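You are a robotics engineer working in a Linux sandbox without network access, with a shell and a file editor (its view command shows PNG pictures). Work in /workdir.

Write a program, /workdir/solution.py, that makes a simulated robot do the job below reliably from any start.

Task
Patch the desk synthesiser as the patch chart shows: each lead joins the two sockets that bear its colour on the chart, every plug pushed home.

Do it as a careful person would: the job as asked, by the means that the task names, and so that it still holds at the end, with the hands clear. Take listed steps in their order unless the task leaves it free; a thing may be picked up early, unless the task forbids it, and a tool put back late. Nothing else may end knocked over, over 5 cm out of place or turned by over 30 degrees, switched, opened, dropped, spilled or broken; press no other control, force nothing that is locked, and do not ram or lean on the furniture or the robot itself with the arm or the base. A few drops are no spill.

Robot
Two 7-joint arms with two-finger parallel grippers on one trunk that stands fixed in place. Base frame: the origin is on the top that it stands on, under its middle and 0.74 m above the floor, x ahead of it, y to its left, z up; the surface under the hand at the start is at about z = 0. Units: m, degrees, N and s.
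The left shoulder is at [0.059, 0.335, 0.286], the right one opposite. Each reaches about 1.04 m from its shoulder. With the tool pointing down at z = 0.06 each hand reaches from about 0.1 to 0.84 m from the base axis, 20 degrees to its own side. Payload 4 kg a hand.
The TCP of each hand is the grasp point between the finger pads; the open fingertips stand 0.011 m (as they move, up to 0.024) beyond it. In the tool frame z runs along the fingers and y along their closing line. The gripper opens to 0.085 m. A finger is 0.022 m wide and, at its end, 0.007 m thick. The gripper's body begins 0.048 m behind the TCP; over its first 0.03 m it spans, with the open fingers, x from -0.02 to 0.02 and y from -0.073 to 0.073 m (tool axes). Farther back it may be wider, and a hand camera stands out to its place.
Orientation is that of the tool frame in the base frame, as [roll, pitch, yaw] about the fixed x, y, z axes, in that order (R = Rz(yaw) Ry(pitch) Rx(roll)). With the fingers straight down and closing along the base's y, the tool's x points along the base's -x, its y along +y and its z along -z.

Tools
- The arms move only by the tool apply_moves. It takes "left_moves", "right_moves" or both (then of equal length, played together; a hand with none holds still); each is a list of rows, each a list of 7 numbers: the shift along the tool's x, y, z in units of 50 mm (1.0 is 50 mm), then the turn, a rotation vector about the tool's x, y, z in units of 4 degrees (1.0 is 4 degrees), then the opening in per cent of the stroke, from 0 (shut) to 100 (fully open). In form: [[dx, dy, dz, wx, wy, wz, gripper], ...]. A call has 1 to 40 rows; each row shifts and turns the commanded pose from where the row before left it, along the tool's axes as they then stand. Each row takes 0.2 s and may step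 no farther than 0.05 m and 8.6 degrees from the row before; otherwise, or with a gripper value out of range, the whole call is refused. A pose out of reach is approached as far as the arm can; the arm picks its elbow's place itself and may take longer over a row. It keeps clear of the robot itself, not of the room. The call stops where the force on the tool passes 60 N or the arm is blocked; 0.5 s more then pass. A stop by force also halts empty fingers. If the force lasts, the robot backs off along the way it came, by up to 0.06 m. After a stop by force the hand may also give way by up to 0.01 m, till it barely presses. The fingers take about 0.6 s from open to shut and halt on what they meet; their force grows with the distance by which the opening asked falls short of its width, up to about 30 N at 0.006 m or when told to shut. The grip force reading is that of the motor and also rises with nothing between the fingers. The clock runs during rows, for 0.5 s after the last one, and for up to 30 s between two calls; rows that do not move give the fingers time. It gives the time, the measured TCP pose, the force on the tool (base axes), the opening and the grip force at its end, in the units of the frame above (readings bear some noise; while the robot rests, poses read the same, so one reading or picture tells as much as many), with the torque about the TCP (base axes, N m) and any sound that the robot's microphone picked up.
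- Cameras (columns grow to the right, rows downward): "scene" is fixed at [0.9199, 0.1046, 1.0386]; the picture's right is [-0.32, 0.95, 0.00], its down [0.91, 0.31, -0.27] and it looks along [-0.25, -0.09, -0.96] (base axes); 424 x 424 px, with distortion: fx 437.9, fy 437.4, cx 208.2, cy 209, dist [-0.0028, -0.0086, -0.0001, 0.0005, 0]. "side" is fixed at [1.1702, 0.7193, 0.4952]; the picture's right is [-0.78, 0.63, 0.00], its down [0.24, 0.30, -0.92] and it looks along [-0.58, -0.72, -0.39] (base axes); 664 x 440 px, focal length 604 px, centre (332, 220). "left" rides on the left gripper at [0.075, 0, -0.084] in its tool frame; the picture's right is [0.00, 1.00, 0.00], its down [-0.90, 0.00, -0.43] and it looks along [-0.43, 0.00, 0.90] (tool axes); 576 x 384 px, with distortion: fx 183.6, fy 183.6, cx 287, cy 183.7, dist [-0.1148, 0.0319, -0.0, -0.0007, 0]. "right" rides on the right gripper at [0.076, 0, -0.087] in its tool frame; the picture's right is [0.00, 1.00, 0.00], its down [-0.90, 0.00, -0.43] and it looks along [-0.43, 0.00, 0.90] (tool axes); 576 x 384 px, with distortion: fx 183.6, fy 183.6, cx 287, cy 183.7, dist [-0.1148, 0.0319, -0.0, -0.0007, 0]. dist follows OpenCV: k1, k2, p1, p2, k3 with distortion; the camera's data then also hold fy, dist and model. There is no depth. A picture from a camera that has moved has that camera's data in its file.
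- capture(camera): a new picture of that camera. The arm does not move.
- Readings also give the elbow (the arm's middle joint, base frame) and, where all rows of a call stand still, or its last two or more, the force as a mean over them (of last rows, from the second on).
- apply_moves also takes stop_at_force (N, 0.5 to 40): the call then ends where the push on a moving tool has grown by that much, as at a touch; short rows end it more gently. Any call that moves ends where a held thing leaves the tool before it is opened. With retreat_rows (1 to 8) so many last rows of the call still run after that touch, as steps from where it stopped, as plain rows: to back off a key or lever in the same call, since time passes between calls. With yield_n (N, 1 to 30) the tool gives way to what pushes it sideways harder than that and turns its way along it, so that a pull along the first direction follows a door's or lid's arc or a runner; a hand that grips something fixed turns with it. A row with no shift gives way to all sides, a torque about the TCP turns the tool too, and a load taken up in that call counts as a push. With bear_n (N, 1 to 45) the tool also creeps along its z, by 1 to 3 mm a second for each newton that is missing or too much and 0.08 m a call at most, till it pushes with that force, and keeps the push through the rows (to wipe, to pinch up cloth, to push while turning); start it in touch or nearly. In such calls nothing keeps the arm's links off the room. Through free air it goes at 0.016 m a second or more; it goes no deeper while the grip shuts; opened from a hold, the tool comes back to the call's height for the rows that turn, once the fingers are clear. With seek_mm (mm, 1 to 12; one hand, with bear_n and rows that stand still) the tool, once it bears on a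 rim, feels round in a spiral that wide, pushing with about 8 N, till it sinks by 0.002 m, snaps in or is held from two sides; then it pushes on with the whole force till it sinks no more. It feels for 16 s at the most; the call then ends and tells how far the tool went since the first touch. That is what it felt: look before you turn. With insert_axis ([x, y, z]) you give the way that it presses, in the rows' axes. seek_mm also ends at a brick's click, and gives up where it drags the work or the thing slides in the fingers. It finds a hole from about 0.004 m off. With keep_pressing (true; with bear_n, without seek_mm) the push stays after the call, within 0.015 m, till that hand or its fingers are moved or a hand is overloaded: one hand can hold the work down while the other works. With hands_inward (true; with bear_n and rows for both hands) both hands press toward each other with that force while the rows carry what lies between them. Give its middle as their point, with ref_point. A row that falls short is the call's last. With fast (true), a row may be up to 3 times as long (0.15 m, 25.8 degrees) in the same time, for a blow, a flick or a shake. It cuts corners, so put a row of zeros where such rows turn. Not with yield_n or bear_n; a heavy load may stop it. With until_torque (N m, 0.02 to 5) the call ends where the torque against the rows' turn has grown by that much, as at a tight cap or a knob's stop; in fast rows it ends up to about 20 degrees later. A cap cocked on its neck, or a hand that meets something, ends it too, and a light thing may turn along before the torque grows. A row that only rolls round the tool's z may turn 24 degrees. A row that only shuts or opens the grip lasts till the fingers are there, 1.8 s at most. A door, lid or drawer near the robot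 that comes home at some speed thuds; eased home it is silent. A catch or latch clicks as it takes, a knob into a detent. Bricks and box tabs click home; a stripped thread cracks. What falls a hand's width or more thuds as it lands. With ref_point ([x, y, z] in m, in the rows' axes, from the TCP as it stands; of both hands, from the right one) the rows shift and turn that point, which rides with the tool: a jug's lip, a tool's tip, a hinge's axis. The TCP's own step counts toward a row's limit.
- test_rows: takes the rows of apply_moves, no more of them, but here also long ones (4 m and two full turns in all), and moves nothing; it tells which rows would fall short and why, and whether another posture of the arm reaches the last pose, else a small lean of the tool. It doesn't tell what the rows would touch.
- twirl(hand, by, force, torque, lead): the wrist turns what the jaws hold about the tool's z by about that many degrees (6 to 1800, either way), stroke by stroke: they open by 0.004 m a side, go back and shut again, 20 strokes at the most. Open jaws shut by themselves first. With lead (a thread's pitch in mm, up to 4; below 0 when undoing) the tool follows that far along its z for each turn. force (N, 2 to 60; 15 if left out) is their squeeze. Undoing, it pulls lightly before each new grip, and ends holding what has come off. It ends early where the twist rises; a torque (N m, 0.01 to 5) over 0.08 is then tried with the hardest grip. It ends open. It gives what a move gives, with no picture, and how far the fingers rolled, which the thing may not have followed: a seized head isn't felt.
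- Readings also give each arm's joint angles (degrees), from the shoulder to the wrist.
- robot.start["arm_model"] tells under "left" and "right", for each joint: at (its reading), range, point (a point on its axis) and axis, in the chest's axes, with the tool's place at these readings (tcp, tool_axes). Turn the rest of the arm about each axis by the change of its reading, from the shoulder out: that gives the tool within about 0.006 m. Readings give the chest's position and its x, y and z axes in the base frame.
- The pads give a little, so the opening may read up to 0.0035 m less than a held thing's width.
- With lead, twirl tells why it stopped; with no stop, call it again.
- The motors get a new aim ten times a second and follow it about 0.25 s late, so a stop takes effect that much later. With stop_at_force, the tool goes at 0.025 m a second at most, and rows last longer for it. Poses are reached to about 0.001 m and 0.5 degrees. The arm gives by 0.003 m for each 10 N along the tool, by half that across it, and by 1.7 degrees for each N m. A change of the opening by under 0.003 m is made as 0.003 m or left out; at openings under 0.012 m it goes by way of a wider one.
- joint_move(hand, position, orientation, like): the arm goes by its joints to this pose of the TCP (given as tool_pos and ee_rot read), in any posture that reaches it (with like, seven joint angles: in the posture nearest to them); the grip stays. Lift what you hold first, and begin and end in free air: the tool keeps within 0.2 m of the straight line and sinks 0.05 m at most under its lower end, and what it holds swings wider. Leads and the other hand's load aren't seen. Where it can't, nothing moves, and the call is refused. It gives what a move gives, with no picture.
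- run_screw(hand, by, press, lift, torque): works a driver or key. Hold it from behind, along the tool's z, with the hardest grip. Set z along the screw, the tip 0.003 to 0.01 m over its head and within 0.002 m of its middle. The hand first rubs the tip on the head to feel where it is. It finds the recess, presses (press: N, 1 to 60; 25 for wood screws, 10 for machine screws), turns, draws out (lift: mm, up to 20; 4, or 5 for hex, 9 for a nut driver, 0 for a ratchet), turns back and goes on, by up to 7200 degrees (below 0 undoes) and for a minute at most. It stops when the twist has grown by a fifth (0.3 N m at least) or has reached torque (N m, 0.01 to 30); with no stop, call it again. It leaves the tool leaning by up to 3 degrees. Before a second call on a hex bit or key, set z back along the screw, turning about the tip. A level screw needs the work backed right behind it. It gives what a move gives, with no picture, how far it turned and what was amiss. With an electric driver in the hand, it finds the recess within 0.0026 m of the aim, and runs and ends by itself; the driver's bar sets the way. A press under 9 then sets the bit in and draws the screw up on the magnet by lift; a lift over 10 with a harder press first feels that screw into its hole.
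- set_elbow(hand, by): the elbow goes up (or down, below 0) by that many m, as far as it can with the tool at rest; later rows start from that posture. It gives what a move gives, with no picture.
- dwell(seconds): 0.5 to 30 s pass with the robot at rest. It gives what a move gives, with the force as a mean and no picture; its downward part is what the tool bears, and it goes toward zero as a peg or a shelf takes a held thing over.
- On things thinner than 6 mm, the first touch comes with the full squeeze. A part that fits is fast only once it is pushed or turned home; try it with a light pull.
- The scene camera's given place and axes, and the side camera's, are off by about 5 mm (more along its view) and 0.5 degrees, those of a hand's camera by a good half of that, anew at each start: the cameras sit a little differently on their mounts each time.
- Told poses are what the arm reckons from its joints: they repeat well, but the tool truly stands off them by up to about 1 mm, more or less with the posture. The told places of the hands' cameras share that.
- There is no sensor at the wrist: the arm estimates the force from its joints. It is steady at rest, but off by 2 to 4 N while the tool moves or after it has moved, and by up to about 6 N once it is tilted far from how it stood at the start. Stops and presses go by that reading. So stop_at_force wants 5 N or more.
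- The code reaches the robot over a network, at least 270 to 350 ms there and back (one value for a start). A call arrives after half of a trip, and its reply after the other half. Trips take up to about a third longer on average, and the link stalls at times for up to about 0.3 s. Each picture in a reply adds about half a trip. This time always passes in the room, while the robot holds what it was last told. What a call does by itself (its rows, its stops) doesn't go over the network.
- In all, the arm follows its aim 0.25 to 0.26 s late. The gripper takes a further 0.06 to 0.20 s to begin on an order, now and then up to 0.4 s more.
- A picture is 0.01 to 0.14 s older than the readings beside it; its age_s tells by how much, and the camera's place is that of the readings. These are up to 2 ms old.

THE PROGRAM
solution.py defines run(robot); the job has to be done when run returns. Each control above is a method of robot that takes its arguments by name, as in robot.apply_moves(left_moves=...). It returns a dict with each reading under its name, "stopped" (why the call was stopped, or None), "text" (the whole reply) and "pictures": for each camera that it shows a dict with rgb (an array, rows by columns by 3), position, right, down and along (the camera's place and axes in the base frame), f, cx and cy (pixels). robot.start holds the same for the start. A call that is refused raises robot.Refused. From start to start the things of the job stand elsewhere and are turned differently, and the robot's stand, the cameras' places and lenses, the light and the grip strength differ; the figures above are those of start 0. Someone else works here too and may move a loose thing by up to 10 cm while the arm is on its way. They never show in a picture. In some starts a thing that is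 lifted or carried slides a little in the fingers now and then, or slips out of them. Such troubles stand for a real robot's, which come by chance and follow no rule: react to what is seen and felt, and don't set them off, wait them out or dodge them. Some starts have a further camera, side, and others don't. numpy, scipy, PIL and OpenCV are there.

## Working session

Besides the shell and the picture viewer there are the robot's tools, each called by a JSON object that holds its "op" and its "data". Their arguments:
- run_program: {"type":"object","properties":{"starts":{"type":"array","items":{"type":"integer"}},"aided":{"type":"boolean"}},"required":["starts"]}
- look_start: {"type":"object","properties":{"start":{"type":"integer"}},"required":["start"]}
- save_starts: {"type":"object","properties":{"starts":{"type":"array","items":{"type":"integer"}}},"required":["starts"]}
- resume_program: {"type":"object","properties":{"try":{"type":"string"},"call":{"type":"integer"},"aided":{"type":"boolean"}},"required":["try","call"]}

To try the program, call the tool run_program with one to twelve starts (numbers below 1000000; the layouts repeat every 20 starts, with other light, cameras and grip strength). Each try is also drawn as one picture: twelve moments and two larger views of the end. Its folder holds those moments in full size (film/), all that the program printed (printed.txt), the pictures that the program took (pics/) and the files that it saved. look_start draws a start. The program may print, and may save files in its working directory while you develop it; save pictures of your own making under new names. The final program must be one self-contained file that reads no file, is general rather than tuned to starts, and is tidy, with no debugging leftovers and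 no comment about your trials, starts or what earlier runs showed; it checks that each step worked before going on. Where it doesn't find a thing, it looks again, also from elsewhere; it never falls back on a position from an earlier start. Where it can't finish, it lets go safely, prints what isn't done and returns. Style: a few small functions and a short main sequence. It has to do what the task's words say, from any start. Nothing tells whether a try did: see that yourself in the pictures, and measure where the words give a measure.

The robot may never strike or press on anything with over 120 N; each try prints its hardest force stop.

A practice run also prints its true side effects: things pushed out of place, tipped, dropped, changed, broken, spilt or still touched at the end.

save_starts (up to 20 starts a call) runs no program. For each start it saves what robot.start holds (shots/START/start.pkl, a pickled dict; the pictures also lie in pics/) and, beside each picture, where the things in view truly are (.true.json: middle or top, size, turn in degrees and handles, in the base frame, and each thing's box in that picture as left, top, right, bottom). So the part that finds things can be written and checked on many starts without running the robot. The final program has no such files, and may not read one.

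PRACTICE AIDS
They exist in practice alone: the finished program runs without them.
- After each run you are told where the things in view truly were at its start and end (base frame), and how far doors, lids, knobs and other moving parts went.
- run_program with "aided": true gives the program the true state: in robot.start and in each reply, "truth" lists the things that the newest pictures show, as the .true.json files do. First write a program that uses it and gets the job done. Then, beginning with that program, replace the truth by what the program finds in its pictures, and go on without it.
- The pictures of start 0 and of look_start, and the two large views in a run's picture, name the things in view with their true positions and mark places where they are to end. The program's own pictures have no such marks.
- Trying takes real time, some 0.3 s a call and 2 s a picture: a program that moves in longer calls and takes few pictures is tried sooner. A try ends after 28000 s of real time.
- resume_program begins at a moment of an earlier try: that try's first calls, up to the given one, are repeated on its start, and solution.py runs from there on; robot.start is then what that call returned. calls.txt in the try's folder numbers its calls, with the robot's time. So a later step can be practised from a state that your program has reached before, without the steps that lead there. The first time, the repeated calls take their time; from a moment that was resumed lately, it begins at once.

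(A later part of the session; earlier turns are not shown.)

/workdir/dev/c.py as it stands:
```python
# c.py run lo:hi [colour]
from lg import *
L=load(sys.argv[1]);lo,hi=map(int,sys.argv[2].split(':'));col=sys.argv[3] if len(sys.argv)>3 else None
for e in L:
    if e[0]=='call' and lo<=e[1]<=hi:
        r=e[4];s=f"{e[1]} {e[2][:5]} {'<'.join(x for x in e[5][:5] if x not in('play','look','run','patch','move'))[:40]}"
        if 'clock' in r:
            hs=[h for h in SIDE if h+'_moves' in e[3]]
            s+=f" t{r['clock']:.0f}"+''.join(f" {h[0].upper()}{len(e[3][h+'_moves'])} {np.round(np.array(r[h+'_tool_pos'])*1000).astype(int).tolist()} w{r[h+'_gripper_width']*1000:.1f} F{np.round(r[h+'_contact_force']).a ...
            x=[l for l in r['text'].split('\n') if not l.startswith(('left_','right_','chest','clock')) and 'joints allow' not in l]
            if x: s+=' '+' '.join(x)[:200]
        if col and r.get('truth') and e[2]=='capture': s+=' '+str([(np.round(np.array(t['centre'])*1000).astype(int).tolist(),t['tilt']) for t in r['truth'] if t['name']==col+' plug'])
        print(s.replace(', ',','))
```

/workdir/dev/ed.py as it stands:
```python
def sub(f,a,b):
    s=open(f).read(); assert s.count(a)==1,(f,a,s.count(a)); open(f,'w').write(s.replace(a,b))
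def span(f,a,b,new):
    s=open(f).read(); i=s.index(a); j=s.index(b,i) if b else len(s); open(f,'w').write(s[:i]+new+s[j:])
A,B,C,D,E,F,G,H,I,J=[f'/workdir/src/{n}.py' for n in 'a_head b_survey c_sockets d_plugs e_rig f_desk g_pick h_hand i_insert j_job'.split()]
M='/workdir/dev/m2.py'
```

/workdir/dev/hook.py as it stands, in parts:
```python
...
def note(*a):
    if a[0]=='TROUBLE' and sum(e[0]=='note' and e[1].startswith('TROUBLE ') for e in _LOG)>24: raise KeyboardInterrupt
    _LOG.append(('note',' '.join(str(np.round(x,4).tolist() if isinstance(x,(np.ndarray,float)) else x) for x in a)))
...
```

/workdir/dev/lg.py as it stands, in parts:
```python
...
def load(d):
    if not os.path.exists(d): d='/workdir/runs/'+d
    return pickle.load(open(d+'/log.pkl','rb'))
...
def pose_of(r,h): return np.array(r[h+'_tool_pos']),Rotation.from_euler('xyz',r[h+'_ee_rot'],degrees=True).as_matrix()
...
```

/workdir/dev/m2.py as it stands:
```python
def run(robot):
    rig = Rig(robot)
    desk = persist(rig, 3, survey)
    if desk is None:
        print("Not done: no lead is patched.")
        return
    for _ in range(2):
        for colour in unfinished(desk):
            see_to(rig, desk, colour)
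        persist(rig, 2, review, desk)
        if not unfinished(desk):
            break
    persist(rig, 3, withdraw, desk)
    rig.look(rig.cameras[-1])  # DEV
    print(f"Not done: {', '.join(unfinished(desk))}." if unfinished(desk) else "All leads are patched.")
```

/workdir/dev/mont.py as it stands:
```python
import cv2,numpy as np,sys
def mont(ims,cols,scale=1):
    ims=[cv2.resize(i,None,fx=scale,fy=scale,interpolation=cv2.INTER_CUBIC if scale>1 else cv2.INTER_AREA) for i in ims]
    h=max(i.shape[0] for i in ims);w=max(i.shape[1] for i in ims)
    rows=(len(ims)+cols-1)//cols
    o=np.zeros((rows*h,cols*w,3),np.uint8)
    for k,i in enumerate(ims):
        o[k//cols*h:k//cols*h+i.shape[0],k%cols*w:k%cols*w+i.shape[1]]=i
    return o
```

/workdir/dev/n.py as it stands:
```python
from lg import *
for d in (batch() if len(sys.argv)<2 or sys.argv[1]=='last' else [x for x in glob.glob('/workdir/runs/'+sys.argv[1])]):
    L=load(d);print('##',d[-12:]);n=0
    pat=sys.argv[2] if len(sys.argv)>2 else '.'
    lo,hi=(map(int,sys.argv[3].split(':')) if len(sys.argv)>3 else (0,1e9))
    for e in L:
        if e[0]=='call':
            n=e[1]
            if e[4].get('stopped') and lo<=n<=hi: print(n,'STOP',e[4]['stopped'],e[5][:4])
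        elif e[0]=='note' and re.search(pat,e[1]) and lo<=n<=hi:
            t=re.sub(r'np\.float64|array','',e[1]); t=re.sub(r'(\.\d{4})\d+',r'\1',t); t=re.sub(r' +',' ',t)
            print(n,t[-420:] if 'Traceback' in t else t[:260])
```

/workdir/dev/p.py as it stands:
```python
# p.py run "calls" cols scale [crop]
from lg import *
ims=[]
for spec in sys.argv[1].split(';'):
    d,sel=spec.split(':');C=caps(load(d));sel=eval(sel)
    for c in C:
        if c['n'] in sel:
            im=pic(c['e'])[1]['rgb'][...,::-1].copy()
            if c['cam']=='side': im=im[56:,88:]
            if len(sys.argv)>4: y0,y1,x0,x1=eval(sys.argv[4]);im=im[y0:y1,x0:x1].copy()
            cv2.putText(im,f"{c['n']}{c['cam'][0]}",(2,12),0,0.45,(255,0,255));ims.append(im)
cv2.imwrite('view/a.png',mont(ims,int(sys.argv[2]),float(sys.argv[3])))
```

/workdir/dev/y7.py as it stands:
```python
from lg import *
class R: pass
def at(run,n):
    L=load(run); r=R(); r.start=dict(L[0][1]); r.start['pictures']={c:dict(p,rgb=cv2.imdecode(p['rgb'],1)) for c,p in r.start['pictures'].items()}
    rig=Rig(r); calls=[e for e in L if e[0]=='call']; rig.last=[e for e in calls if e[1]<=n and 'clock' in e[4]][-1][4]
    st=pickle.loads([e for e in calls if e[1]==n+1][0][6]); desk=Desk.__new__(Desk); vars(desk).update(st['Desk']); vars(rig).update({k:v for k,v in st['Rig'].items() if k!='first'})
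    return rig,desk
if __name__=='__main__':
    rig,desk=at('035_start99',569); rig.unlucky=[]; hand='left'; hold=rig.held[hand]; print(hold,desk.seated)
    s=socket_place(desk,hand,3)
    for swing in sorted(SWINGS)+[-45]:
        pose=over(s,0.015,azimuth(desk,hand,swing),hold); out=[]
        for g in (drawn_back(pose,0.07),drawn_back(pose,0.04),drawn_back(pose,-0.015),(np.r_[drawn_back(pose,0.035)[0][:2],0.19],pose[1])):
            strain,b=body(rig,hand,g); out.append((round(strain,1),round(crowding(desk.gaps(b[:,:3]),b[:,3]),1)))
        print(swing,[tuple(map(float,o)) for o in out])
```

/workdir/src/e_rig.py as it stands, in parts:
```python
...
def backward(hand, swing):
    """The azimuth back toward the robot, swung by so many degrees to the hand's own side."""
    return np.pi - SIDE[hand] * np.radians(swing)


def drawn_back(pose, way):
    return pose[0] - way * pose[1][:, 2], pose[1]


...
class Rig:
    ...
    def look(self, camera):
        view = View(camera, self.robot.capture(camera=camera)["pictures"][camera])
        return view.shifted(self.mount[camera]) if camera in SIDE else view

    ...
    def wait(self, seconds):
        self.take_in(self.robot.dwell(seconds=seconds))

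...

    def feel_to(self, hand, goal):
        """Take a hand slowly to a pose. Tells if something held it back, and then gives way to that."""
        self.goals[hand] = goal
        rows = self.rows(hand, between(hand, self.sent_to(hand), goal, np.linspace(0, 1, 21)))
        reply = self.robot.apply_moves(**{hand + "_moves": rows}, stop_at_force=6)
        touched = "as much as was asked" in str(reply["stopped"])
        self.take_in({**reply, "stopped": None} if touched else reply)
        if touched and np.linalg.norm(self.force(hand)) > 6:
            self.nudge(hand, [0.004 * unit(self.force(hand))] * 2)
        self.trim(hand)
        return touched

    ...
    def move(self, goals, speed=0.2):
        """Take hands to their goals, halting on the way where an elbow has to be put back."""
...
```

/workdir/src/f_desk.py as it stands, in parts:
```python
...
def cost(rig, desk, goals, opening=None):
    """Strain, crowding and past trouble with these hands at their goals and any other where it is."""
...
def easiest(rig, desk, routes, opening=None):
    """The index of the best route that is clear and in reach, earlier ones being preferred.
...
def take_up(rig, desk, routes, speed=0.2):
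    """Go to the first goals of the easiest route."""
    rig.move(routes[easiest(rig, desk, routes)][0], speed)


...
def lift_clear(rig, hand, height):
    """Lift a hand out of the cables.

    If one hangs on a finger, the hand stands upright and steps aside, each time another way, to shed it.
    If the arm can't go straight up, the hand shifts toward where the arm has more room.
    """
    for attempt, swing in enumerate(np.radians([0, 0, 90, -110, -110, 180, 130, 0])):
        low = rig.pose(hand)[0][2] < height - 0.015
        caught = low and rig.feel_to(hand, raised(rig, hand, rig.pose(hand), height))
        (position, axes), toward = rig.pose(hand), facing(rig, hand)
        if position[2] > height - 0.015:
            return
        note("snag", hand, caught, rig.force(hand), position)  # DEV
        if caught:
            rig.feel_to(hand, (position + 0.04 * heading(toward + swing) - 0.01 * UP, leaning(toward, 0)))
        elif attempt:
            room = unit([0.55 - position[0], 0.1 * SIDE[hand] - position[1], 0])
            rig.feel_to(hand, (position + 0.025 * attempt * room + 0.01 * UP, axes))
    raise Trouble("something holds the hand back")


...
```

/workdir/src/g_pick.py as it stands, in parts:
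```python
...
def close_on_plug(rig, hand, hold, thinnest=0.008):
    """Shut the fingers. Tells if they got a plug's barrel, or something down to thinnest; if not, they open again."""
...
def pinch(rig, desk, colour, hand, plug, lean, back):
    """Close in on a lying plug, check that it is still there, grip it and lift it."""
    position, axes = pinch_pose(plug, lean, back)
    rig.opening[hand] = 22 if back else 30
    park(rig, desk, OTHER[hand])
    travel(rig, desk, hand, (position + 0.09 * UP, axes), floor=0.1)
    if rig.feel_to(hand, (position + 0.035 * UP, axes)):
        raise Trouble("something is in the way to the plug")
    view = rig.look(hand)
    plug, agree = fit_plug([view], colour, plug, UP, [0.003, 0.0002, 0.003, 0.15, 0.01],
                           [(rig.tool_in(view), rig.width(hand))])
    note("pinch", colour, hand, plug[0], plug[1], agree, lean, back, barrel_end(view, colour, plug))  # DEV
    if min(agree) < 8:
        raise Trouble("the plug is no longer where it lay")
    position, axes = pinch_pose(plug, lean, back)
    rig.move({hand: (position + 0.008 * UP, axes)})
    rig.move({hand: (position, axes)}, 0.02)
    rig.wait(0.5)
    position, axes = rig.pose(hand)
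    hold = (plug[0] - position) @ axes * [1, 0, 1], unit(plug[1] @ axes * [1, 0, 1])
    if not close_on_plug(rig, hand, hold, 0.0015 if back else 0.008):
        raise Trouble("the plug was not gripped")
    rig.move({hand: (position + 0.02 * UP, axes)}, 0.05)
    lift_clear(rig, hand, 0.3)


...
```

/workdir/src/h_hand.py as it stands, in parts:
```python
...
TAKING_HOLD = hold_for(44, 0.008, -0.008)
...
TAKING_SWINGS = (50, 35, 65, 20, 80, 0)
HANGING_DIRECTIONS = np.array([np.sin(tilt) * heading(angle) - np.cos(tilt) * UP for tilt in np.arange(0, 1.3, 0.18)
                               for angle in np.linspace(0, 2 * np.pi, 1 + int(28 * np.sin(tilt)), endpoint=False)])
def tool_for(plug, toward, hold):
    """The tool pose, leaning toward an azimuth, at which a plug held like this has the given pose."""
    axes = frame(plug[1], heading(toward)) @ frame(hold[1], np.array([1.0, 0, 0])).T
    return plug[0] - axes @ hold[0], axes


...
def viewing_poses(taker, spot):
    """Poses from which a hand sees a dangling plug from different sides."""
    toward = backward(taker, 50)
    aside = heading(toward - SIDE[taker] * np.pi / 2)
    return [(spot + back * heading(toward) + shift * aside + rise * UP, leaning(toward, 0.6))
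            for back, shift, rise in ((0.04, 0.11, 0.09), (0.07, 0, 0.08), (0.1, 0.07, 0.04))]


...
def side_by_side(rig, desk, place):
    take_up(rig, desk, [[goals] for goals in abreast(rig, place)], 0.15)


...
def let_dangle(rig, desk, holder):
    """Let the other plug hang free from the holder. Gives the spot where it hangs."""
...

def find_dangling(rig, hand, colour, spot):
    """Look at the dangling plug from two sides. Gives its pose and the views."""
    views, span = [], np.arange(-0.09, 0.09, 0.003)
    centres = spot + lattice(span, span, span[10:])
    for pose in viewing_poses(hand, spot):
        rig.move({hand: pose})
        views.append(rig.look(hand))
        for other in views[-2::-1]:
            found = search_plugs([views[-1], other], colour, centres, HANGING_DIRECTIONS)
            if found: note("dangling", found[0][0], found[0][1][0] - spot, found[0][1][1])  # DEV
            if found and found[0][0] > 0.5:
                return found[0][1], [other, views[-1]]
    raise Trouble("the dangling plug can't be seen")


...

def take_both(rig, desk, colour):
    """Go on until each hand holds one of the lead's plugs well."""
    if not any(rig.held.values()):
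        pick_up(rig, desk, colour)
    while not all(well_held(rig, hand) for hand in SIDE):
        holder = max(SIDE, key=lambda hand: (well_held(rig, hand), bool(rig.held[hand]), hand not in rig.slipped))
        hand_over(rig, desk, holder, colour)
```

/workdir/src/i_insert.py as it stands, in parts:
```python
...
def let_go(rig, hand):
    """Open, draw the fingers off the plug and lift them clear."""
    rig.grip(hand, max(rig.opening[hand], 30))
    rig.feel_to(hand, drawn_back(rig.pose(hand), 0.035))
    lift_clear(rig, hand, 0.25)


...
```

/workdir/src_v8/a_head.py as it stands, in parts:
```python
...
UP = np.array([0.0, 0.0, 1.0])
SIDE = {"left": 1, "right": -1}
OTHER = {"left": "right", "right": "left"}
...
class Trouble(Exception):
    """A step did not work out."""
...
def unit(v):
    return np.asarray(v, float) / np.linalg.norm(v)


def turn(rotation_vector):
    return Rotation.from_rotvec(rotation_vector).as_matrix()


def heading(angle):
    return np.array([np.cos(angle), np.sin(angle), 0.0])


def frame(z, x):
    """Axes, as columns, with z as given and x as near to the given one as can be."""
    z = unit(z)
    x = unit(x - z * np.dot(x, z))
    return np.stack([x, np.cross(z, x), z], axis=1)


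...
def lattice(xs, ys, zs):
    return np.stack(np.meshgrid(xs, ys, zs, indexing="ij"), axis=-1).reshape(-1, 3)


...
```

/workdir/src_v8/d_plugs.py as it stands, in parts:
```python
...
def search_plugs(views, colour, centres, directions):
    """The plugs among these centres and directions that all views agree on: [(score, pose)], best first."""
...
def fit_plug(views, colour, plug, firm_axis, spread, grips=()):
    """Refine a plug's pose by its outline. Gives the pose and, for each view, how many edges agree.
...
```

```bash
cd /workdir && for r in runs/038*; do n=$(basename $r); python3 dev/n.py $n 'snag|STOP' | cut -c1-150; done; python3 dev/n.py 038_start275 'take|dangling' 728:770; python3 dev/c.py 038_start275 732:745 none q | cut -c1-200; python3 dev/p.py "038_start275:list(range(730,745))+list(range(755,767))" 3 1.0
```

```text
## 038_start101
542 STOP stopped in row 8 (right hand): the held thing left the tool; the commanded pose is now the measured one ['play', 'glide', 'move', 'take_up']
753 STOP stopped in row 15 (right hand): the force on the tool changed by as much as was asked; the commanded pose now lies on the row's line, as far 
753 snag right True [-0.2, 1.3, -1.3] [0.566, 0.001, 0.199]
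887 STOP stopped in row 10 (right hand): the force on the tool changed by as much as was asked; the commanded pose now lies on the row's line, as far 
888 STOP stopped in row 2 (right hand): the force on the tool changed by as much as was asked; the commanded pose now lies on the row's line, as far a
888 snag right True [-1.0, 1.2, 0.2] [0.5784, -0.0449, 0.1021]
958 STOP stopped in row 20 (left hand): the force on the tool changed by as much as was asked; the commanded pose now lies on the row's line, as far a
## 038_start275
66 STOP stopped in row 5 (left hand): the force on the tool changed by as much as was asked; the commanded pose now lies on the row's line, as far alo
171 STOP stopped in row 20 (left hand): the force on the tool changed by as much as was asked; the commanded pose now lies on the row's line, as far a
417 STOP stopped in row 13 (left hand): the held thing left the tool; the commanded pose is now the measured one ['play', 'glide', 'move', 'take_up']
974 STOP stopped in row 10 (left hand): the held thing left the tool; the commanded pose is now the measured one ['play', 'glide', 'move', 'take_up']
## 038_start295
856 STOP stopped in row 13 (right hand): the held thing left the tool; the commanded pose is now the measured one ['play', 'glide', 'move', 'take_up']
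1089 STOP stopped in row 9 (left hand): the held thing left the tool; the commanded pose is now the measured one ['play', 'glide', 'move', 'take_up']
## 038_start275
734 dangling 0.9715 [-0.033, 0.021, 0.003] [-0.285, 0.2071, -0.9359]
734 take left [0.3954, -0.0357, 0.2462] [-0.323, 0.093, -0.9418] [18, 24]
738 take left [0.3954, -0.0358, 0.2459] [-0.3302, 0.0842, -0.9401] [19, 24, 20]
743 TROUBLE patch the dangling plug was missed 1374.6
758 dangling 0.976 [-0.03, 0.018, 0.003] [-0.285, 0.2071, -0.9359]
758 take left [0.2624, -0.2159, 0.165] [-0.3969, 0.2079, -0.894] [13, 21]
762 take left [0.2639, -0.2179, 0.1633] [-0.3215, 0.1742, -0.9307] [14, 20, 13]
767 TROUBLE patch the dangling plug was missed 1420.8
732 apply glide<find_dangling<hand_over t1361 L5 [382,-2,320] w42.0 F[-1,1,3] q[-29,26,-97,113,49,43,140]
733 set_e trim<glide<find_dangling<hand_over t1363
734 captu find_dangling<hand_over<take_both
735 test_ reaches<easiest<take_dangling<hand_over<
736 apply glide<take_dangling<hand_over t1366 L4 [374,-1,275] w42.0 F[-4,-1,1] q[-22,46,-100,112,57,54,132]
737 set_e trim<glide<take_dangling<hand_over t1367
738 captu take_dangling<hand_over<take_both
739 test_ reaches<easiest<take_dangling<hand_over<
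740 apply glide<take_dangling<hand_over t1370 L5 [392,-24,267] w42.0 F[-2,0,1] q[-18,41,-90,109,52,47,138]
741 apply grip<close_on_plug<take_dangling<hand_ov t1372 L1 [391,-24,267] w0.0 F[-3,0,0] q[-19,42,-90,109,52,47,138]
742 apply grip<close_on_plug<take_dangling<hand_ov t1373 L1 [391,-24,267] w42.8 F[-3,0,0] q[-19,42,-90,109,52,47,138]
743 apply glide<take_dangling<hand_over t1375 L4 [381,5,319] w42.8 F[-4,-1,-1] q[-27,40,-101,106,46,54,143]
744 apply glide<travel<park t1382 L29 [471,459,340] w42.8 F[-3,-3,2] q[-61,32,-73,80,28,88,96]
745 set_e trim<glide<travel<park t1383
```

View /workdir/view/a.png

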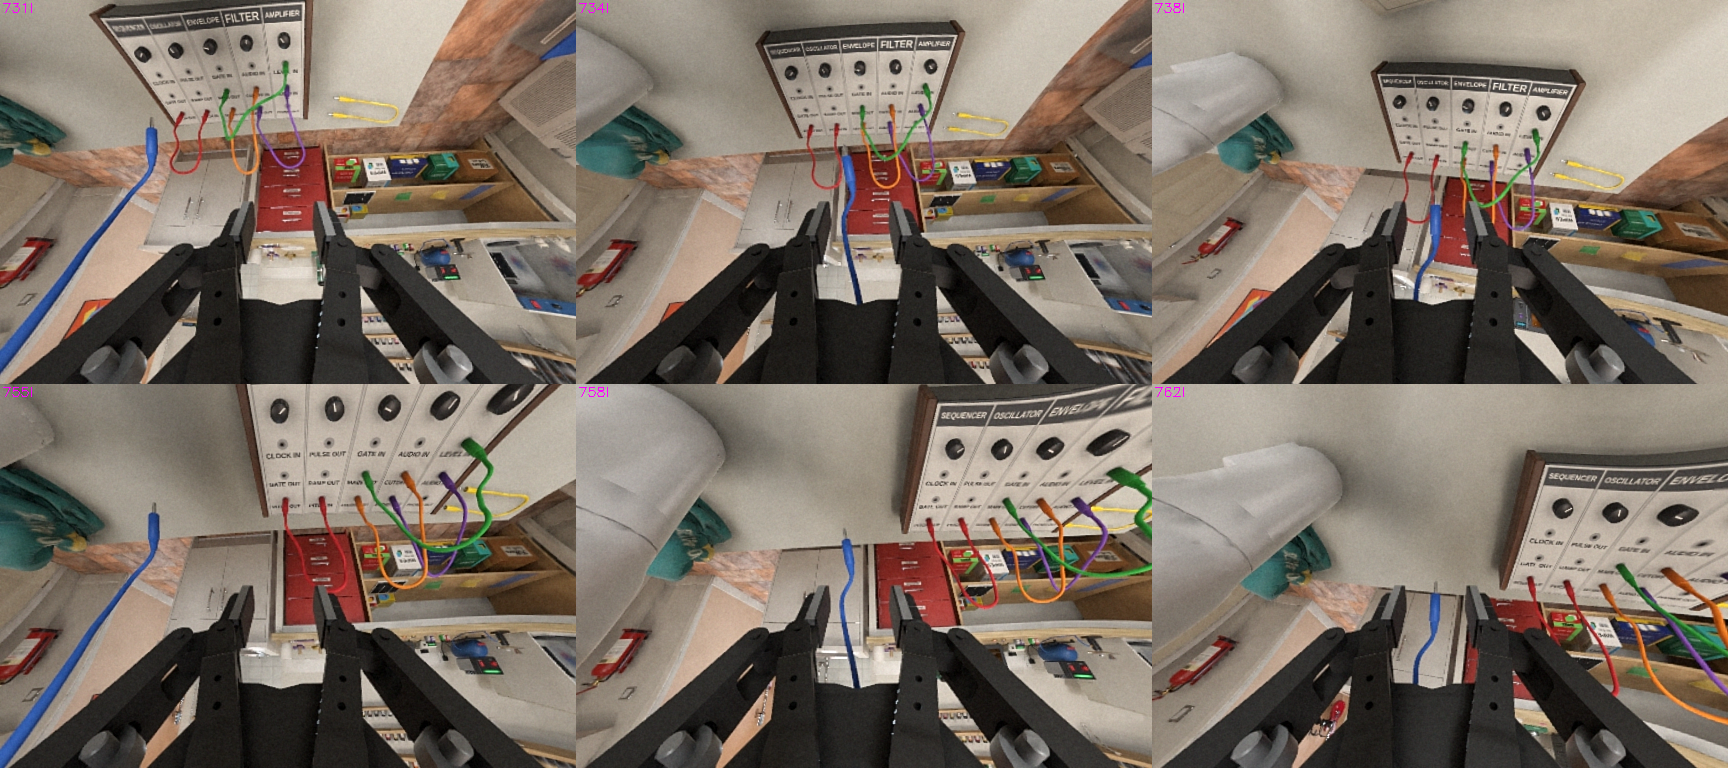

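```bash
cd /workdir && cat > dev/z2.py <<'EOF'
from lg import *
rows=[]
for d in sorted(glob.glob('runs/03[2-8]*')):
    try: L=load(d)
    except Exception: continue
    last=L[0][1]; take=None; open_={}
    for e in L:
        if e[0]=='note':
            m=re.match(r'take (\w+) (\[.*?\]) (\[.*?\])',e[1])
            if m: take=(m[1],np.array(eval(m[2])),np.array(eval(m[3])))
            m=re.match(r'hold (\w+) (\S+) (\[.*?\]) (\[.*?\]) (\[.*?\])',e[1])
            if m and m[1] in open_: open_.pop(m[1])['hold']=eval(m[5])
            m=re.match(r'pinch \w+ (\w+)',e[1])
            if m: open_.pop(m[1],None)
        elif e[0]=='call':
            if 'clock' in e[4]: last=e[4]
            if take and 'close_on_plug' in e[5] and 'take_dangling' in e[5]:
                h=take[0]; p,ax=pose_of(last,h); x=unit(ax[:,0]*[1,1,0]); y=np.cross(UP,x)
                r=dict(run=d[5:],n=e[1],h=h,toward=np.degrees(np.arcsin(take[2]@x)),side=np.degrees(np.arcsin(take[2]@y)),lean=np.degrees(np.arcsin(-ax[2,0])),w=last[h+'_gripper_width']*1000,hold=None,holder=False)
                rows.append(r); open_[h]=r; take=None
                if OTHER[h] in open_: open_[OTHER[h]]['holder']=True
pickle.dump(rows,open('dev/takes.pkl','wb'))
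print(len(rows))
for lo,hi in ((-90,-30),(-30,-20),(-20,-12),(-12,-6),(-6,0),(0,4),(4,8),(8,12),(12,16),(16,22),(22,90)):
    rs=[r for r in rows if lo<=r['toward']<hi]; hs=np.array([r['hold'] for r in rs if r['hold']]).reshape(-1,3)
    print(lo,hi,len(rs),'missed',sum(r['w']<8 for r in rs),'hold',len(hs),hs.mean(0).round(1) if len(hs) else '',hs.std(0).round(1) if len(hs) else '','>52:',(hs[:,2]>52).sum())
for h in SIDE:
  for holder in (False,True):
    for l15 in (False,True):
        hs=np.array([r['hold'] for r in rows if r['hold'] and r['h']==h and r['holder']==holder and (int(r['run'].split('start')[1])%20==15)==l15]).reshape(-1,3)
        if len(hs): print(h,'holder' if holder else 'last','L15' if l15 else 'other',len(hs),hs.mean(0).round(1),hs.std(0).round(1),(hs[:,2]>52).sum())
for r in rows:
    if r['w']<8 or (r['hold'] and r['hold'][2]>52): print({k:(round(float(v)) if isinstance(v,(float,np.floating)) else v) for k,v in r.items()})
EOF
python3 dev/z2.py; python3 dev/c.py 038_start101 750:757 none q | cut -c1-230;  python3 dev/c.py 038_start101 884:892 none q | cut -c1-230
```

```text
317
-90 -30 0 missed 0 hold 0   >52: 0
-30 -20 0 missed 0 hold 0   >52: 0
-20 -12 3 missed 0 hold 3 [-11.6  44.   48.6] [2.2 0.3 2.9] >52: 0
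-12 -6 20 missed 2 hold 16 [-10.3  42.7  50.7] [1.8 1.  3.5] >52: 6
-6 0 89 missed 2 hold 84 [-11.1  43.3  47.7] [2.  1.  2.8] >52: 3
0 4 63 missed 0 hold 61 [-12.   43.7  46.6] [1.8 0.8 2.8] >52: 1
4 8 49 missed 1 hold 48 [-12.4  43.6  45.9] [1.4 0.9 1.7] >52: 0
8 12 16 missed 0 hold 15 [-13.1  43.8  44.9] [2.5 1.1 3.5] >52: 1
12 16 13 missed 3 hold 10 [-11.4  43.2  47.6] [1.8 0.5 2.8] >52: 1
16 22 20 missed 3 hold 17 [-11.8  43.5  47.6] [1.9 0.8 4.1] >52: 3
22 90 44 missed 16 hold 24 [-13.2  43.3  46.1] [3.3 1.7 5.3] >52: 3
left last other 59 [-11.3  43.6  47.5] [1.9 0.9 3. ] 4
left last L15 47 [-12.8  43.4  46.1] [2.7 0.9 3.7] 2
left holder other 10 [-11.4  44.   47.6] [2.5 1.6 2.7] 0
left holder L15 12 [-11.7  43.2  46.7] [1.2 0.8 2.2] 0
right last other 64 [-12.   43.4  46.4] [1.4 0.9 2.1] 0
right last L15 37 [-11.6  43.1  47.6] [2.  1.4 3.9] 8
right holder other 5 [-12.1  42.7  46.1] [1.5 0.9 3.2] 0
right holder L15 44 [-11.7  43.7  47.8] [2.7 0.8 4.3] 4
{'run': '033_start40', 'n': 546, 'h': 'left', 'toward': -4, 'side': 2, 'lean': 48, 'w': 9, 'hold': [-4.9, 42.1, 55.6], 'holder': False}
{'run': '033_start43', 'n': 510, 'h': 'left', 'toward': -9, 'side': 8, 'lean': 53, 'w': 10, 'hold': [-9.1, 44.6, 55.4], 'holder': False}
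{'run': '033_start43', 'n': 544, 'h': 'left', 'toward': -10, 'side': 8, 'lean': 55, 'w': 10, 'hold': [-9.5, 43.0, 54.3], 'holder': False}
{'run': '033_start95', 'n': 271, 'h': 'left', 'toward': 38, 'side': 46, 'lean': 24, 'w': 0, 'hold': None, 'holder': False}
{'run': '035_start81', 'n': 535, 'h': 'right', 'toward': 33, 'side': 43, 'lean': 23, 'w': 0, 'hold': None, 'holder': False}
{'run': '035_start99', 'n': 550, 'h': 'left', 'toward': -6, 'side': 9, 'lean': 51, 'w': 10, 'hold': [-8.7, 42.7, 53.7], 'holder': False}
{'run': '036_start135', 'n': 274, 'h': 'left', 'toward': -7, 'side': -4, 'lean': 52, 'w': 0, 'hold': None, 'holder': False}
{'run': '036_start135', 'n': 635, 'h': 'right', 'toward': -2, 'side': -1, 'lean': 46, 'w': 10, 'hold': [-8.6, 42.4, 52.6], 'holder': False}
{'run': '036_start155', 'n': 269, 'h': 'left', 'toward': 4, 'side': -1, 'lean': 40, 'w': 0, 'hold': None, 'holder': False}
{'run': '036_start155', 'n': 702, 'h': 'left', 'toward': 22, 'side': -35, 'lean': 30, 'w': 9, 'hold': [-5.2, 43.9, 60.5], 'holder': False}
{'run': '036_start155', 'n': 750, 'h': 'left', 'toward': 39, 'side': 13, 'lean': 6, 'w': 0, 'hold': None, 'holder': False}
{'run': '036_start155', 'n': 1298, 'h': 'right', 'toward': 30, 'side': -37, 'lean': 22, 'w': 9, 'hold': [-7.4, 44.1, 56.6], 'holder': True}
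{'run': '036_start175', 'n': 89, 'h': 'right', 'toward': 2, 'side': 0, 'lean': 42, 'w': 9, 'hold': [-7.8, 42.7, 53.6], 'holder': True}
{'run': '037_start195', 'n': 324, 'h': 'left', 'toward': 14, 'side': -25, 'lean': 34, 'w': 10, 'hold': [-10.1, 42.9, 54.3], 'holder': False}
{'run': '037_start195', 'n': 469, 'h': 'right', 'toward': -7, 'side': -4, 'lean': 51, 'w': 0, 'hold': None, 'holder': False}
{'run': '037_start195', 'n': 665, 'h': 'right', 'toward': 39, 'side': -37, 'lean': 8, 'w': 8, 'hold': None, 'holder': False}
{'run': '037_start195', 'n': 697, 'h': 'right', 'toward': -2, 'side': -5, 'lean': 46, 'w': 0, 'hold': None, 'holder': False}
{'run': '037_start195', 'n': 781, 'h': 'right', 'toward': 41, 'side': -45, 'lean': 11, 'w': 4, 'hold': None, 'holder': False}
{'run': '037_start195', 'n': 808, 'h': 'right', 'toward': -3, 'side': -9, 'lean': 48, 'w': 0, 'hold': None, 'holder': False}
{'run': '037_start195', 'n': 1279, 'h': 'right', 'toward': -1, 'side': 0, 'lean': 46, 'w': 9, 'hold': [-9.4, 44.3, 52.9], 'holder': True}
{'run': '037_start195', 'n': 1345, 'h': 'right', 'toward': 10, 'side': -15, 'lean': 36, 'w': 9, 'hold': [-8.2, 42.0, 54.9], 'holder': False}
{'run': '037_start195', 'n': 1402, 'h': 'right', 'toward': 31, 'side': -16, 'lean': 14, 'w': 0, 'hold': None, 'holder': False}
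{'run': '037_start195', 'n': 1433, 'h': 'right', 'toward': 23, 'side': -24, 'lean': 24, 'w': 10, 'hold': [-10.6, 44.2, 53.4], 'holder': False}
{'run': '037_start195', 'n': 1489, 'h': 'right', 'toward': 22, 'side': -25, 'lean': 26, 'w': 10, 'hold': [-9.7, 44.5, 55.0], 'holder': False}
{'run': '037_start195', 'n': 1542, 'h': 'right', 'toward': 19, 'side': -27, 'lean': 30, 'w': 10, 'hold': [-9.6, 44.2, 54.8], 'holder': False}
{'run': '037_start195', 'n': 1662, 'h': 'right', 'toward': 33, 'side': -42, 'lean': 22, 'w': 7, 'hold': None, 'holder': False}
{'run': '037_start195', 'n': 1699, 'h': 'right', 'toward': 25, 'side': 46, 'lean': 49, 'w': 0, 'hold': None, 'holder': False}
{'run': '037_start195', 'n': 1736, 'h': 'right', 'toward': 38, 'side': -40, 'lean': 11, 'w': 0, 'hold': None, 'holder': False}
{'run': '037_start195', 'n': 1767, 'h': 'right', 'toward': 41, 'side': -40, 'lean': 7, 'w': 0, 'hold': None, 'holder': False}
{'run': '037_start255', 'n': 1004, 'h': 'left', 'toward': 44, 'side': -46, 'lean': 2, 'w': 0, 'hold': None, 'holder': False}
{'run': '037_start255', 'n': 1035, 'h': 'left', 'toward': 37, 'side': 19, 'lean': 7, 'w': 0, 'hold': None, 'holder': False}
{'run': '037_start255', 'n': 1069, 'h': 'left', 'toward': 51, 'side': 17, 'lean': -7, 'w': 0, 'hold': None, 'holder': False}
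{'run': '037_start255', 'n': 1132, 'h': 'left', 'toward': 45, 'side': 11, 'lean': -1, 'w': 3, 'hold': None, 'holder': False}
{'run': '038_start275', 'n': 741, 'h': 'left', 'toward': 17, 'side': 10, 'lean': 28, 'w': 0, 'hold': None, 'holder': False}
{'run': '038_start275', 'n': 765, 'h': 'left', 'toward': 20, 'side': 6, 'lean': 24, 'w': 0, 'hold': None, 'holder': False}
{'run': '038_start275', 'n': 783, 'h': 'left', 'toward': 14, 'side': 9, 'lean': 31, 'w': 0, 'hold': None, 'holder': False}
{'run': '038_start275', 'n': 809, 'h': 'left', 'toward': 16, 'side': 10, 'lean': 29, 'w': 0, 'hold': None, 'holder': False}
{'run': '038_start275', 'n': 833, 'h': 'left', 'toward': 15, 'side': 9, 'lean': 29, 'w': 0, 'hold': None, 'holder': False}
{'run': '038_start275', 'n': 852, 'h': 'left', 'toward': 14, 'side': 11, 'lean': 31, 'w': 0, 'hold': None, 'holder': False}
{'run': '038_start295', 'n': 250, 'h': 'right', 'toward': -7, 'side': -10, 'lean': 51, 'w': 10, 'hold': [-9.1, 43.3, 55.8], 'holder': True}
{'run': '038_start295', 'n': 347, 'h': 'right', 'toward': 16, 'side': 6, 'lean': 28, 'w': 10, 'hold': [-10.0, 43.7, 52.7], 'holder': False}
{'run': '038_start295', 'n': 396, 'h': 'right', 'toward': 38, 'side': -13, 'lean': 6, 'w': 0, 'hold': None, 'holder': False}
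{'run': '038_start295', 'n': 486, 'h': 'right', 'toward': 39, 'side': -22, 'lean': 6, 'w': 0, 'hold': None, 'holder': False}
{'run': '038_start295', 'n': 885, 'h': 'right', 'toward': -8, 'side': -10, 'lean': 53, 'w': 10, 'hold': [-7.9, 42.4, 53.1], 'holder': False}
{'run': '038_start295', 'n': 924, 'h': 'right', 'toward': -7, 'side': -6, 'lean': 51, 'w': 10, 'hold': [-8.4, 40.7, 52.1], 'holder': False}
750 apply nudge<relax<push_home<plug_in t1410 R2 [586,9,87] w9.2 F[-1,2,3] q[2,63,-63,108,116,58,78]
751 apply grip<let_go<plug_in t1412 R1 [586,9,86] w25.2 F[0,1,0] q[2,63,-63,108,116,58,78]
752 apply feel_to<let_go<plug_in<persist t1417 R20 [565,1,112] w25.2 F[0,2,1] q[0,59,-65,111,113,59,77]
753 apply feel_to<lift_clear<let_go<plug_in t1422 R20 [566,1,199] w25.2 F[0,1,-1] q[-3,50,-72,106,97,58,90] stopped in row 15 (right hand): the force on the tool changed by as much as was asked; the commanded pose now lies on the 
754 apply feel_to<lift_clear<let_go<plug_in t1426 R20 [528,-13,189] w25.2 F[0,1,1] q[5,60,-76,69,57,88,131]
755 set_e trim<feel_to<lift_clear<let_go<plug_in t1428
756 apply feel_to<lift_clear<let_go<plug_in t1433 R20 [527,-13,249] w25.2 F[0,1,0] q[8,51,-65,63,45,89,139]
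757 captu persist<see_to
884 apply nudge<push_home<plug_in t1668 R3 [586,-43,87] w9.2 F[-3,1,16] q[1,58,-58,112,116,58,66]
885 apply nudge<relax<push_home<plug_in t1669 R2 [587,-44,88] w9.2 F[0,1,2] q[1,58,-58,112,115,58,67]
886 apply grip<let_go<plug_in t1670 R1 [587,-44,87] w25.2 F[-1,1,2] q[1,58,-58,112,115,58,67]
887 apply feel_to<let_go<plug_in<persist t1673 R20 [578,-45,97] w25.2 F[0,2,-1] q[1,56,-58,112,112,58,67] stopped in row 10 (right hand): the force on the tool changed by as much as was asked; the commanded pose now lies on the ro
888 apply feel_to<lift_clear<let_go<plug_in t1675 R20 [578,-45,102] w25.2 F[-1,1,0] q[1,55,-58,112,112,58,68] stopped in row 2 (right hand): the force on the tool changed by as much as was asked; the commanded pose now lies on the
889 apply feel_to<lift_clear<let_go<plug_in t1680 R20 [539,-53,93] w25.2 F[-1,0,-1] q[-1,64,-68,80,59,75,122]
890 apply feel_to<lift_clear<let_go<plug_in t1687 R20 [538,-52,250] w25.2 F[1,2,0] q[1,53,-74,66,50,92,129]
891 captu persist<see_to
892 apply feel_to<lift_clear<travel<park<review t1692 R20 [538,-52,271] w25.2 F[0,1,-1] q[2,52,-74,63,50,94,131]
```

```bash
cd /workdir && python3 - <<'EOF'
import sys; sys.path.insert(0,'dev')
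from ed import *
span(H,'def find_dangling(','def take_both(','''def fit_dangling(hand, colour, plug, views):
    plug = fit_plug(views, colour, plug, heading(backward(hand, 50)), [0.003, 0.003, 0.003, 0.15, 0.15])[0]
    note("take", hand, plug[0], plug[1])  # DEV
    return plug


def find_dangling(rig, hand, colour, spot):
    """Look at the dangling plug from two sides. Gives its pose and the views."""
    views, span = [], np.arange(-0.09, 0.09, 0.003)
    centres = spot + lattice(span, span, span[10:])
    for pose in viewing_poses(hand, spot):
        rig.move({hand: pose})
        views.append(rig.look(hand))
        for other in views[-2::-1]:
            pair = [other, views[-1]]
            found = search_plugs(pair[::-1], colour, centres, HANGING_DIRECTIONS)
            if found: note("dangling", found[0][0], found[0][1][0] - spot, found[0][1][1])  # DEV
            if found and found[0][0] > 0.5:
                return fit_dangling(hand, colour, found[0][1], pair), pair
    raise Trouble("the dangling plug can't be seen")


def taking_sides(hand, plug, most=0.2):
    """The azimuths from which a hand can take a plug. Where the tip points at it, it would push the cable away."""
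    return [backward(hand, swing) for swing in TAKING_SWINGS if plug[1] @ heading(backward(hand, swing)) < most]


def taking_poses(plug, toward):
    """The poses, leaning toward an azimuth, just short of a dangling plug and with the fingers round it."""
    axis = unit(plug[1] + np.clip(-plug[1] @ heading(toward) / 2, 0, 0.07) * heading(toward))
    position, axes = tool_for((plug[0], axis), toward, TAKING_HOLD)
    return [(position + back * frame(axis, heading(toward))[:, 0], axes) for back in (0.03, 0)]


def turn_kink(rig, desk, holder, plug):
    """Turn the holder about a plug that hangs askew, till that points a way in which it can be taken."""
    taker, (position, axes), routes = OTHER[holder], rig.pose(holder), []
    for angle in sorted(range(-175, 176, 25), key=abs):
        spin = turn(np.radians(angle) * UP)
        turned, above = (plug[0], spin @ plug[1]), (plug[0] + spin @ (position - plug[0]), spin @ axes)
        for toward in taking_sides(taker, turned, 0.1):
            poses = viewing_poses(taker, plug[0])[:2] + taking_poses(turned, toward)
            routes.append([{holder: above, taker: pose} for pose in poses])
    take_up(rig, desk, routes, 0.1)
    rig.wait(2)


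def take_dangling(rig, desk, hand, colour, plug, views):
    """Close in on a dangling plug from the side that suits the arm, look once more and grip it."""
    sides = taking_sides(hand, plug)
    toward = sides[easiest(rig, desk, [[{hand: pose} for pose in taking_poses(plug, side)] for side in sides])]
    rig.move({hand: taking_poses(plug, toward)[0]}, 0.14)
    plug = fit_dangling(hand, colour, plug, views + [rig.look(hand)])
    take_up(rig, desk, [[{hand: taking_poses(plug, toward)[1]}]], 0.05)
    if not close_on_plug(rig, hand, TAKING_HOLD):
        rig.move({hand: drawn_back(rig.pose(hand), 0.06)})
        raise Trouble("the dangling plug was missed")


def hand_over(rig, desk, holder, colour):
    """Let the other plug dangle from the holder and take it, anew if need be, with the other hand."""
    taker = OTHER[holder]
    if not rig.held[taker]:
        rig.opening[taker] = 50
    spot = let_dangle(rig, desk, holder)
    plug, views = find_dangling(rig, taker, colour, spot)
    if all(cost(rig, desk, {taker: taking_poses(plug, side)[1]}) > 1.5 for side in taking_sides(taker, plug)):
        note("turn kink")  # DEV
        turn_kink(rig, desk, holder, plug)
        plug, views = find_dangling(rig, taker, colour, plug[0])
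    take_dangling(rig, desk, taker, colour, plug, views)
    side_by_side(rig, desk, spot)


''')
sub(E,'def feel_to(self, hand, goal):','def feel_to(self, hand, goal, limit=6):')
sub(E,'stop_at_force=6)','stop_at_force=limit)')
sub(G,'rig.feel_to(hand, (position + 0.035 * UP, axes)):','rig.feel_to(hand, (position + 0.035 * UP, axes), 15):')
sub(I,'rig.feel_to(hand, drawn_back(rig.pose(hand), 0.035))','rig.feel_to(hand, drawn_back(rig.pose(hand), 0.035), 10)')
sub(F,'np.radians([0, 0, 90, -110, -110, 180, 130, 0])','np.radians([0, 0, 0, 90, -110, -110, 180, 130])')
sub(F,'''        if caught:
''','''        if attempt and caught:
''')
EOF
cat > dev/z3.py <<'EOF'
from y7 import *
# how often would the kink be turned, and is there a way?
rows=pickle.load(open('dev/takes.pkl','rb'))
import collections
out=collections.Counter()
for d in sys.argv[1:]:
    L=load(d); n=0; first=None
    for e in L:
        if e[0]=='call': n=e[1]; stack=e[5]
        if e[0]=='note':
            m=re.match(r'take (\w+) (\[.*?\]) (\[.*?\])',e[1])
            if m and 'find_dangling' in stack:
                h=m[1]; plug=(np.array(eval(m[2])),unit(eval(m[3])))
                rig,desk=at(d,n); rig.reaches=lambda r: True
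                cs=[cost(rig,desk,{h:taking_poses(plug,s)[1]}) for s in taking_sides(h,plug)]
                s=f"{d} {n} {h} {plug[1].round(2)} sides {len(cs)} best {min(cs+[99]):.1f}"
                if min(cs+[99])>1.5:
                    G=turn_kink.__globals__; notes_=[]; G['note']=lambda *a: notes_.append(a); rig.move=lambda *a: None; rig.wait=lambda *a: None
                    try: turn_kink(rig,desk,OTHER[h],plug)
                    except Trouble: pass
                    s+=f" TURN {notes_[:1]}"
                print(s)
EOF
python3 dev/z3.py 038_start275 038_start295 038_start101 035_start81 035_start99 | cut -c1-150
```

```text
038_start275 96 right [-0.06  0.1  -0.99] sides 6 best 0.0
038_start275 123 left [ 0.1   0.05 -0.99] sides 6 best 0.0
038_start275 247 right [ 0.1   0.18 -0.98] sides 6 best 0.0
038_start275 277 left [-0.18 -0.03 -0.98] sides 6 best 0.0
038_start275 402 left [-0.05 -0.12 -0.99] sides 6 best 0.0
038_start275 430 left [-0.01 -0.11 -0.99] sides 6 best 0.0
038_start275 454 right [-0.08 -0.29 -0.95] sides 2 best 20.2 TURN [('formation', np.float64(3.18), 13, 56)]
038_start275 561 right [-0.07  0.13 -0.99] sides 6 best 0.0
038_start275 681 right [ 0.14  0.15 -0.98] sides 6 best 0.0
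038_start275 708 right [ 0.09  0.08 -0.99] sides 6 best 0.0
038_start275 734 left [-0.32  0.09 -0.94] sides 1 best 3.8 TURN [('formation', np.float64(1.94), 0, 55)]
038_start275 758 left [-0.4   0.21 -0.89] sides 0 best 99.0 TURN [('formation', np.float64(1.74), 41, 54)]
038_start275 777 left [-0.29  0.08 -0.95] sides 2 best 0.0
038_start275 803 left [-0.36  0.15 -0.92] sides 0 best 99.0 TURN [('formation', np.float64(1.88), 1, 54)]
038_start275 827 left [-0.3   0.07 -0.95] sides 2 best 0.0
038_start275 846 left [-0.38  0.12 -0.92] sides 1 best 0.5
038_start275 958 right [ 0.28 -0.65 -0.71] sides 3 best 0.0
038_start275 1015 left [-0.16 -0.02 -0.99] sides 6 best 3.0 TURN [('formation', np.float64(2.71), 22, 65)]
038_start275 1137 right [-0.02 -0.06 -1.  ] sides 6 best 0.0
038_start275 1168 left [ 0.13  0.   -0.99] sides 6 best 0.0
038_start295 85 right [-0.08 -0.13 -0.99] sides 6 best 0.0
038_start295 116 left [ 0.04  0.19 -0.98] sides 6 best 0.0
038_start295 243 right [-0.04  0.08 -1.  ] sides 6 best 0.0
038_start295 270 left [ 0.08 -0.13 -0.99] sides 6 best 0.0
038_start295 314 right [-0.17 -0.43 -0.89] sides 1 best 41.9 TURN [('formation', np.float64(3.53), 10, 53)]
038_start295 327 right [-0.21 -0.44 -0.87] sides 0 best 99.0 TURN [('formation', np.float64(2.13), 1, 53)]
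038_start295 340 right [-0.08 -0.22 -0.97] sides 3 best 0.0
038_start295 390 right [-0.6   0.17 -0.78] sides 2 best 4.6 TURN [('formation', np.float64(5.24), 1, 51)]
038_start295 420 right [-0.64 -0.16 -0.75] sides 0 best 99.0 TURN [('formation', np.float64(5.4), 10, 51)]
038_start295 479 right [-0.62  0.3  -0.73] sides 3 best 3.2 TURN [('formation', np.float64(3.77), 3, 49)]
038_start295 550 right [-0.47  0.51 -0.72] sides 4 best 0.6
038_start295 584 left [ 0.12 -0.36 -0.93] sides 6 best 0.2
038_start295 702 left [-0.03 -0.1  -0.99] sides 6 best 0.0
038_start295 729 right [ 0.1  -0.11 -0.99] sides 6 best 0.0
038_start295 841 right [-0.04  0.14 -0.99] sides 6 best 0.0
038_start295 879 right [-0.    0.2  -0.98] sides 6 best 0.0
038_start295 918 right [-0.01  0.14 -0.99] sides 6 best 0.0
038_start295 955 right [ 0.01  0.15 -0.99] sides 6 best 0.0
038_start295 1073 right [ 0.15  0.15 -0.98] sides 6 best 0.0
038_start295 1106 left [-0.04  0.05 -1.  ] sides 6 best 0.0
038_start295 1214 right [ 0.02 -0.01 -1.  ] sides 6 best 0.0
038_start295 1244 left [ 0.05  0.16 -0.99] sides 6 best 0.0
038_start101 77 right [-0.04 -0.1  -0.99] sides 6 best 0.0
038_start101 188 left [-0.09 -0.17 -0.98] sides 6 best 0.0
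038_start101 300 left [-0.05  0.02 -1.  ] sides 6 best 0.0
038_start101 404 right [-0.04 -0.02 -1.  ] sides 6 best 0.0
038_start101 527 left [ 0.05 -0.18 -0.98] sides 6 best 0.0
038_start101 566 right [-0.07  0.07 -1.  ] sides 6 best 0.0
038_start101 668 left [-0.24 -0.41 -0.88] sides 5 best 0.0
038_start101 787 right [-0.05 -0.01 -1.  ] sides 6 best 0.0
038_start101 815 left [ 0.1   0.17 -0.98] sides 6 best 0.0
035_start81 74 right [-0.06 -0.13 -0.99] sides 6 best 0.0
035_start81 184 left [-0.11  0.02 -0.99] sides 6 best 0.0
035_start81 292 left [-0.06  0.03 -1.  ] sides 6 best 0.0
035_start81 394 right [-0.06  0.13 -0.99] sides 6 best 0.0
035_start81 498 left [ 0.05  0.07 -1.  ] sides 6 best 0.0
035_start81 527 right [ 0.79 -0.38 -0.48] sides 5 best 0.0
035_start81 557 right [ 0.47 -0.18 -0.86] sides 6 best 0.0
035_start81 669 right [-0.05 -0.01 -1.  ] sides 6 best 0.0
035_start81 695 left [ 0.1   0.18 -0.98] sides 6 best 0.0
035_start99 77 right [-0.06 -0.07 -1.  ] sides 6 best 0.0
035_start99 194 left [-0.07  0.02 -1.  ] sides 6 best 0.0
035_start99 216 right [-0.01 -0.25 -0.97] sides 3 best 0.2
035_start99 323 left [-0.06  0.06 -1.  ] sides 6 best 0.0
035_start99 430 right [-0.1   0.08 -0.99] sides 6 best 0.0
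035_start99 543 left [-0.03 -0.17 -0.99] sides 6 best 0.0
035_start99 643 left [-0.01 -0.16 -0.99] sides 6 best 0.0
035_start99 768 right [-0.04  0.18 -0.98] sides 6 best 0.0
```

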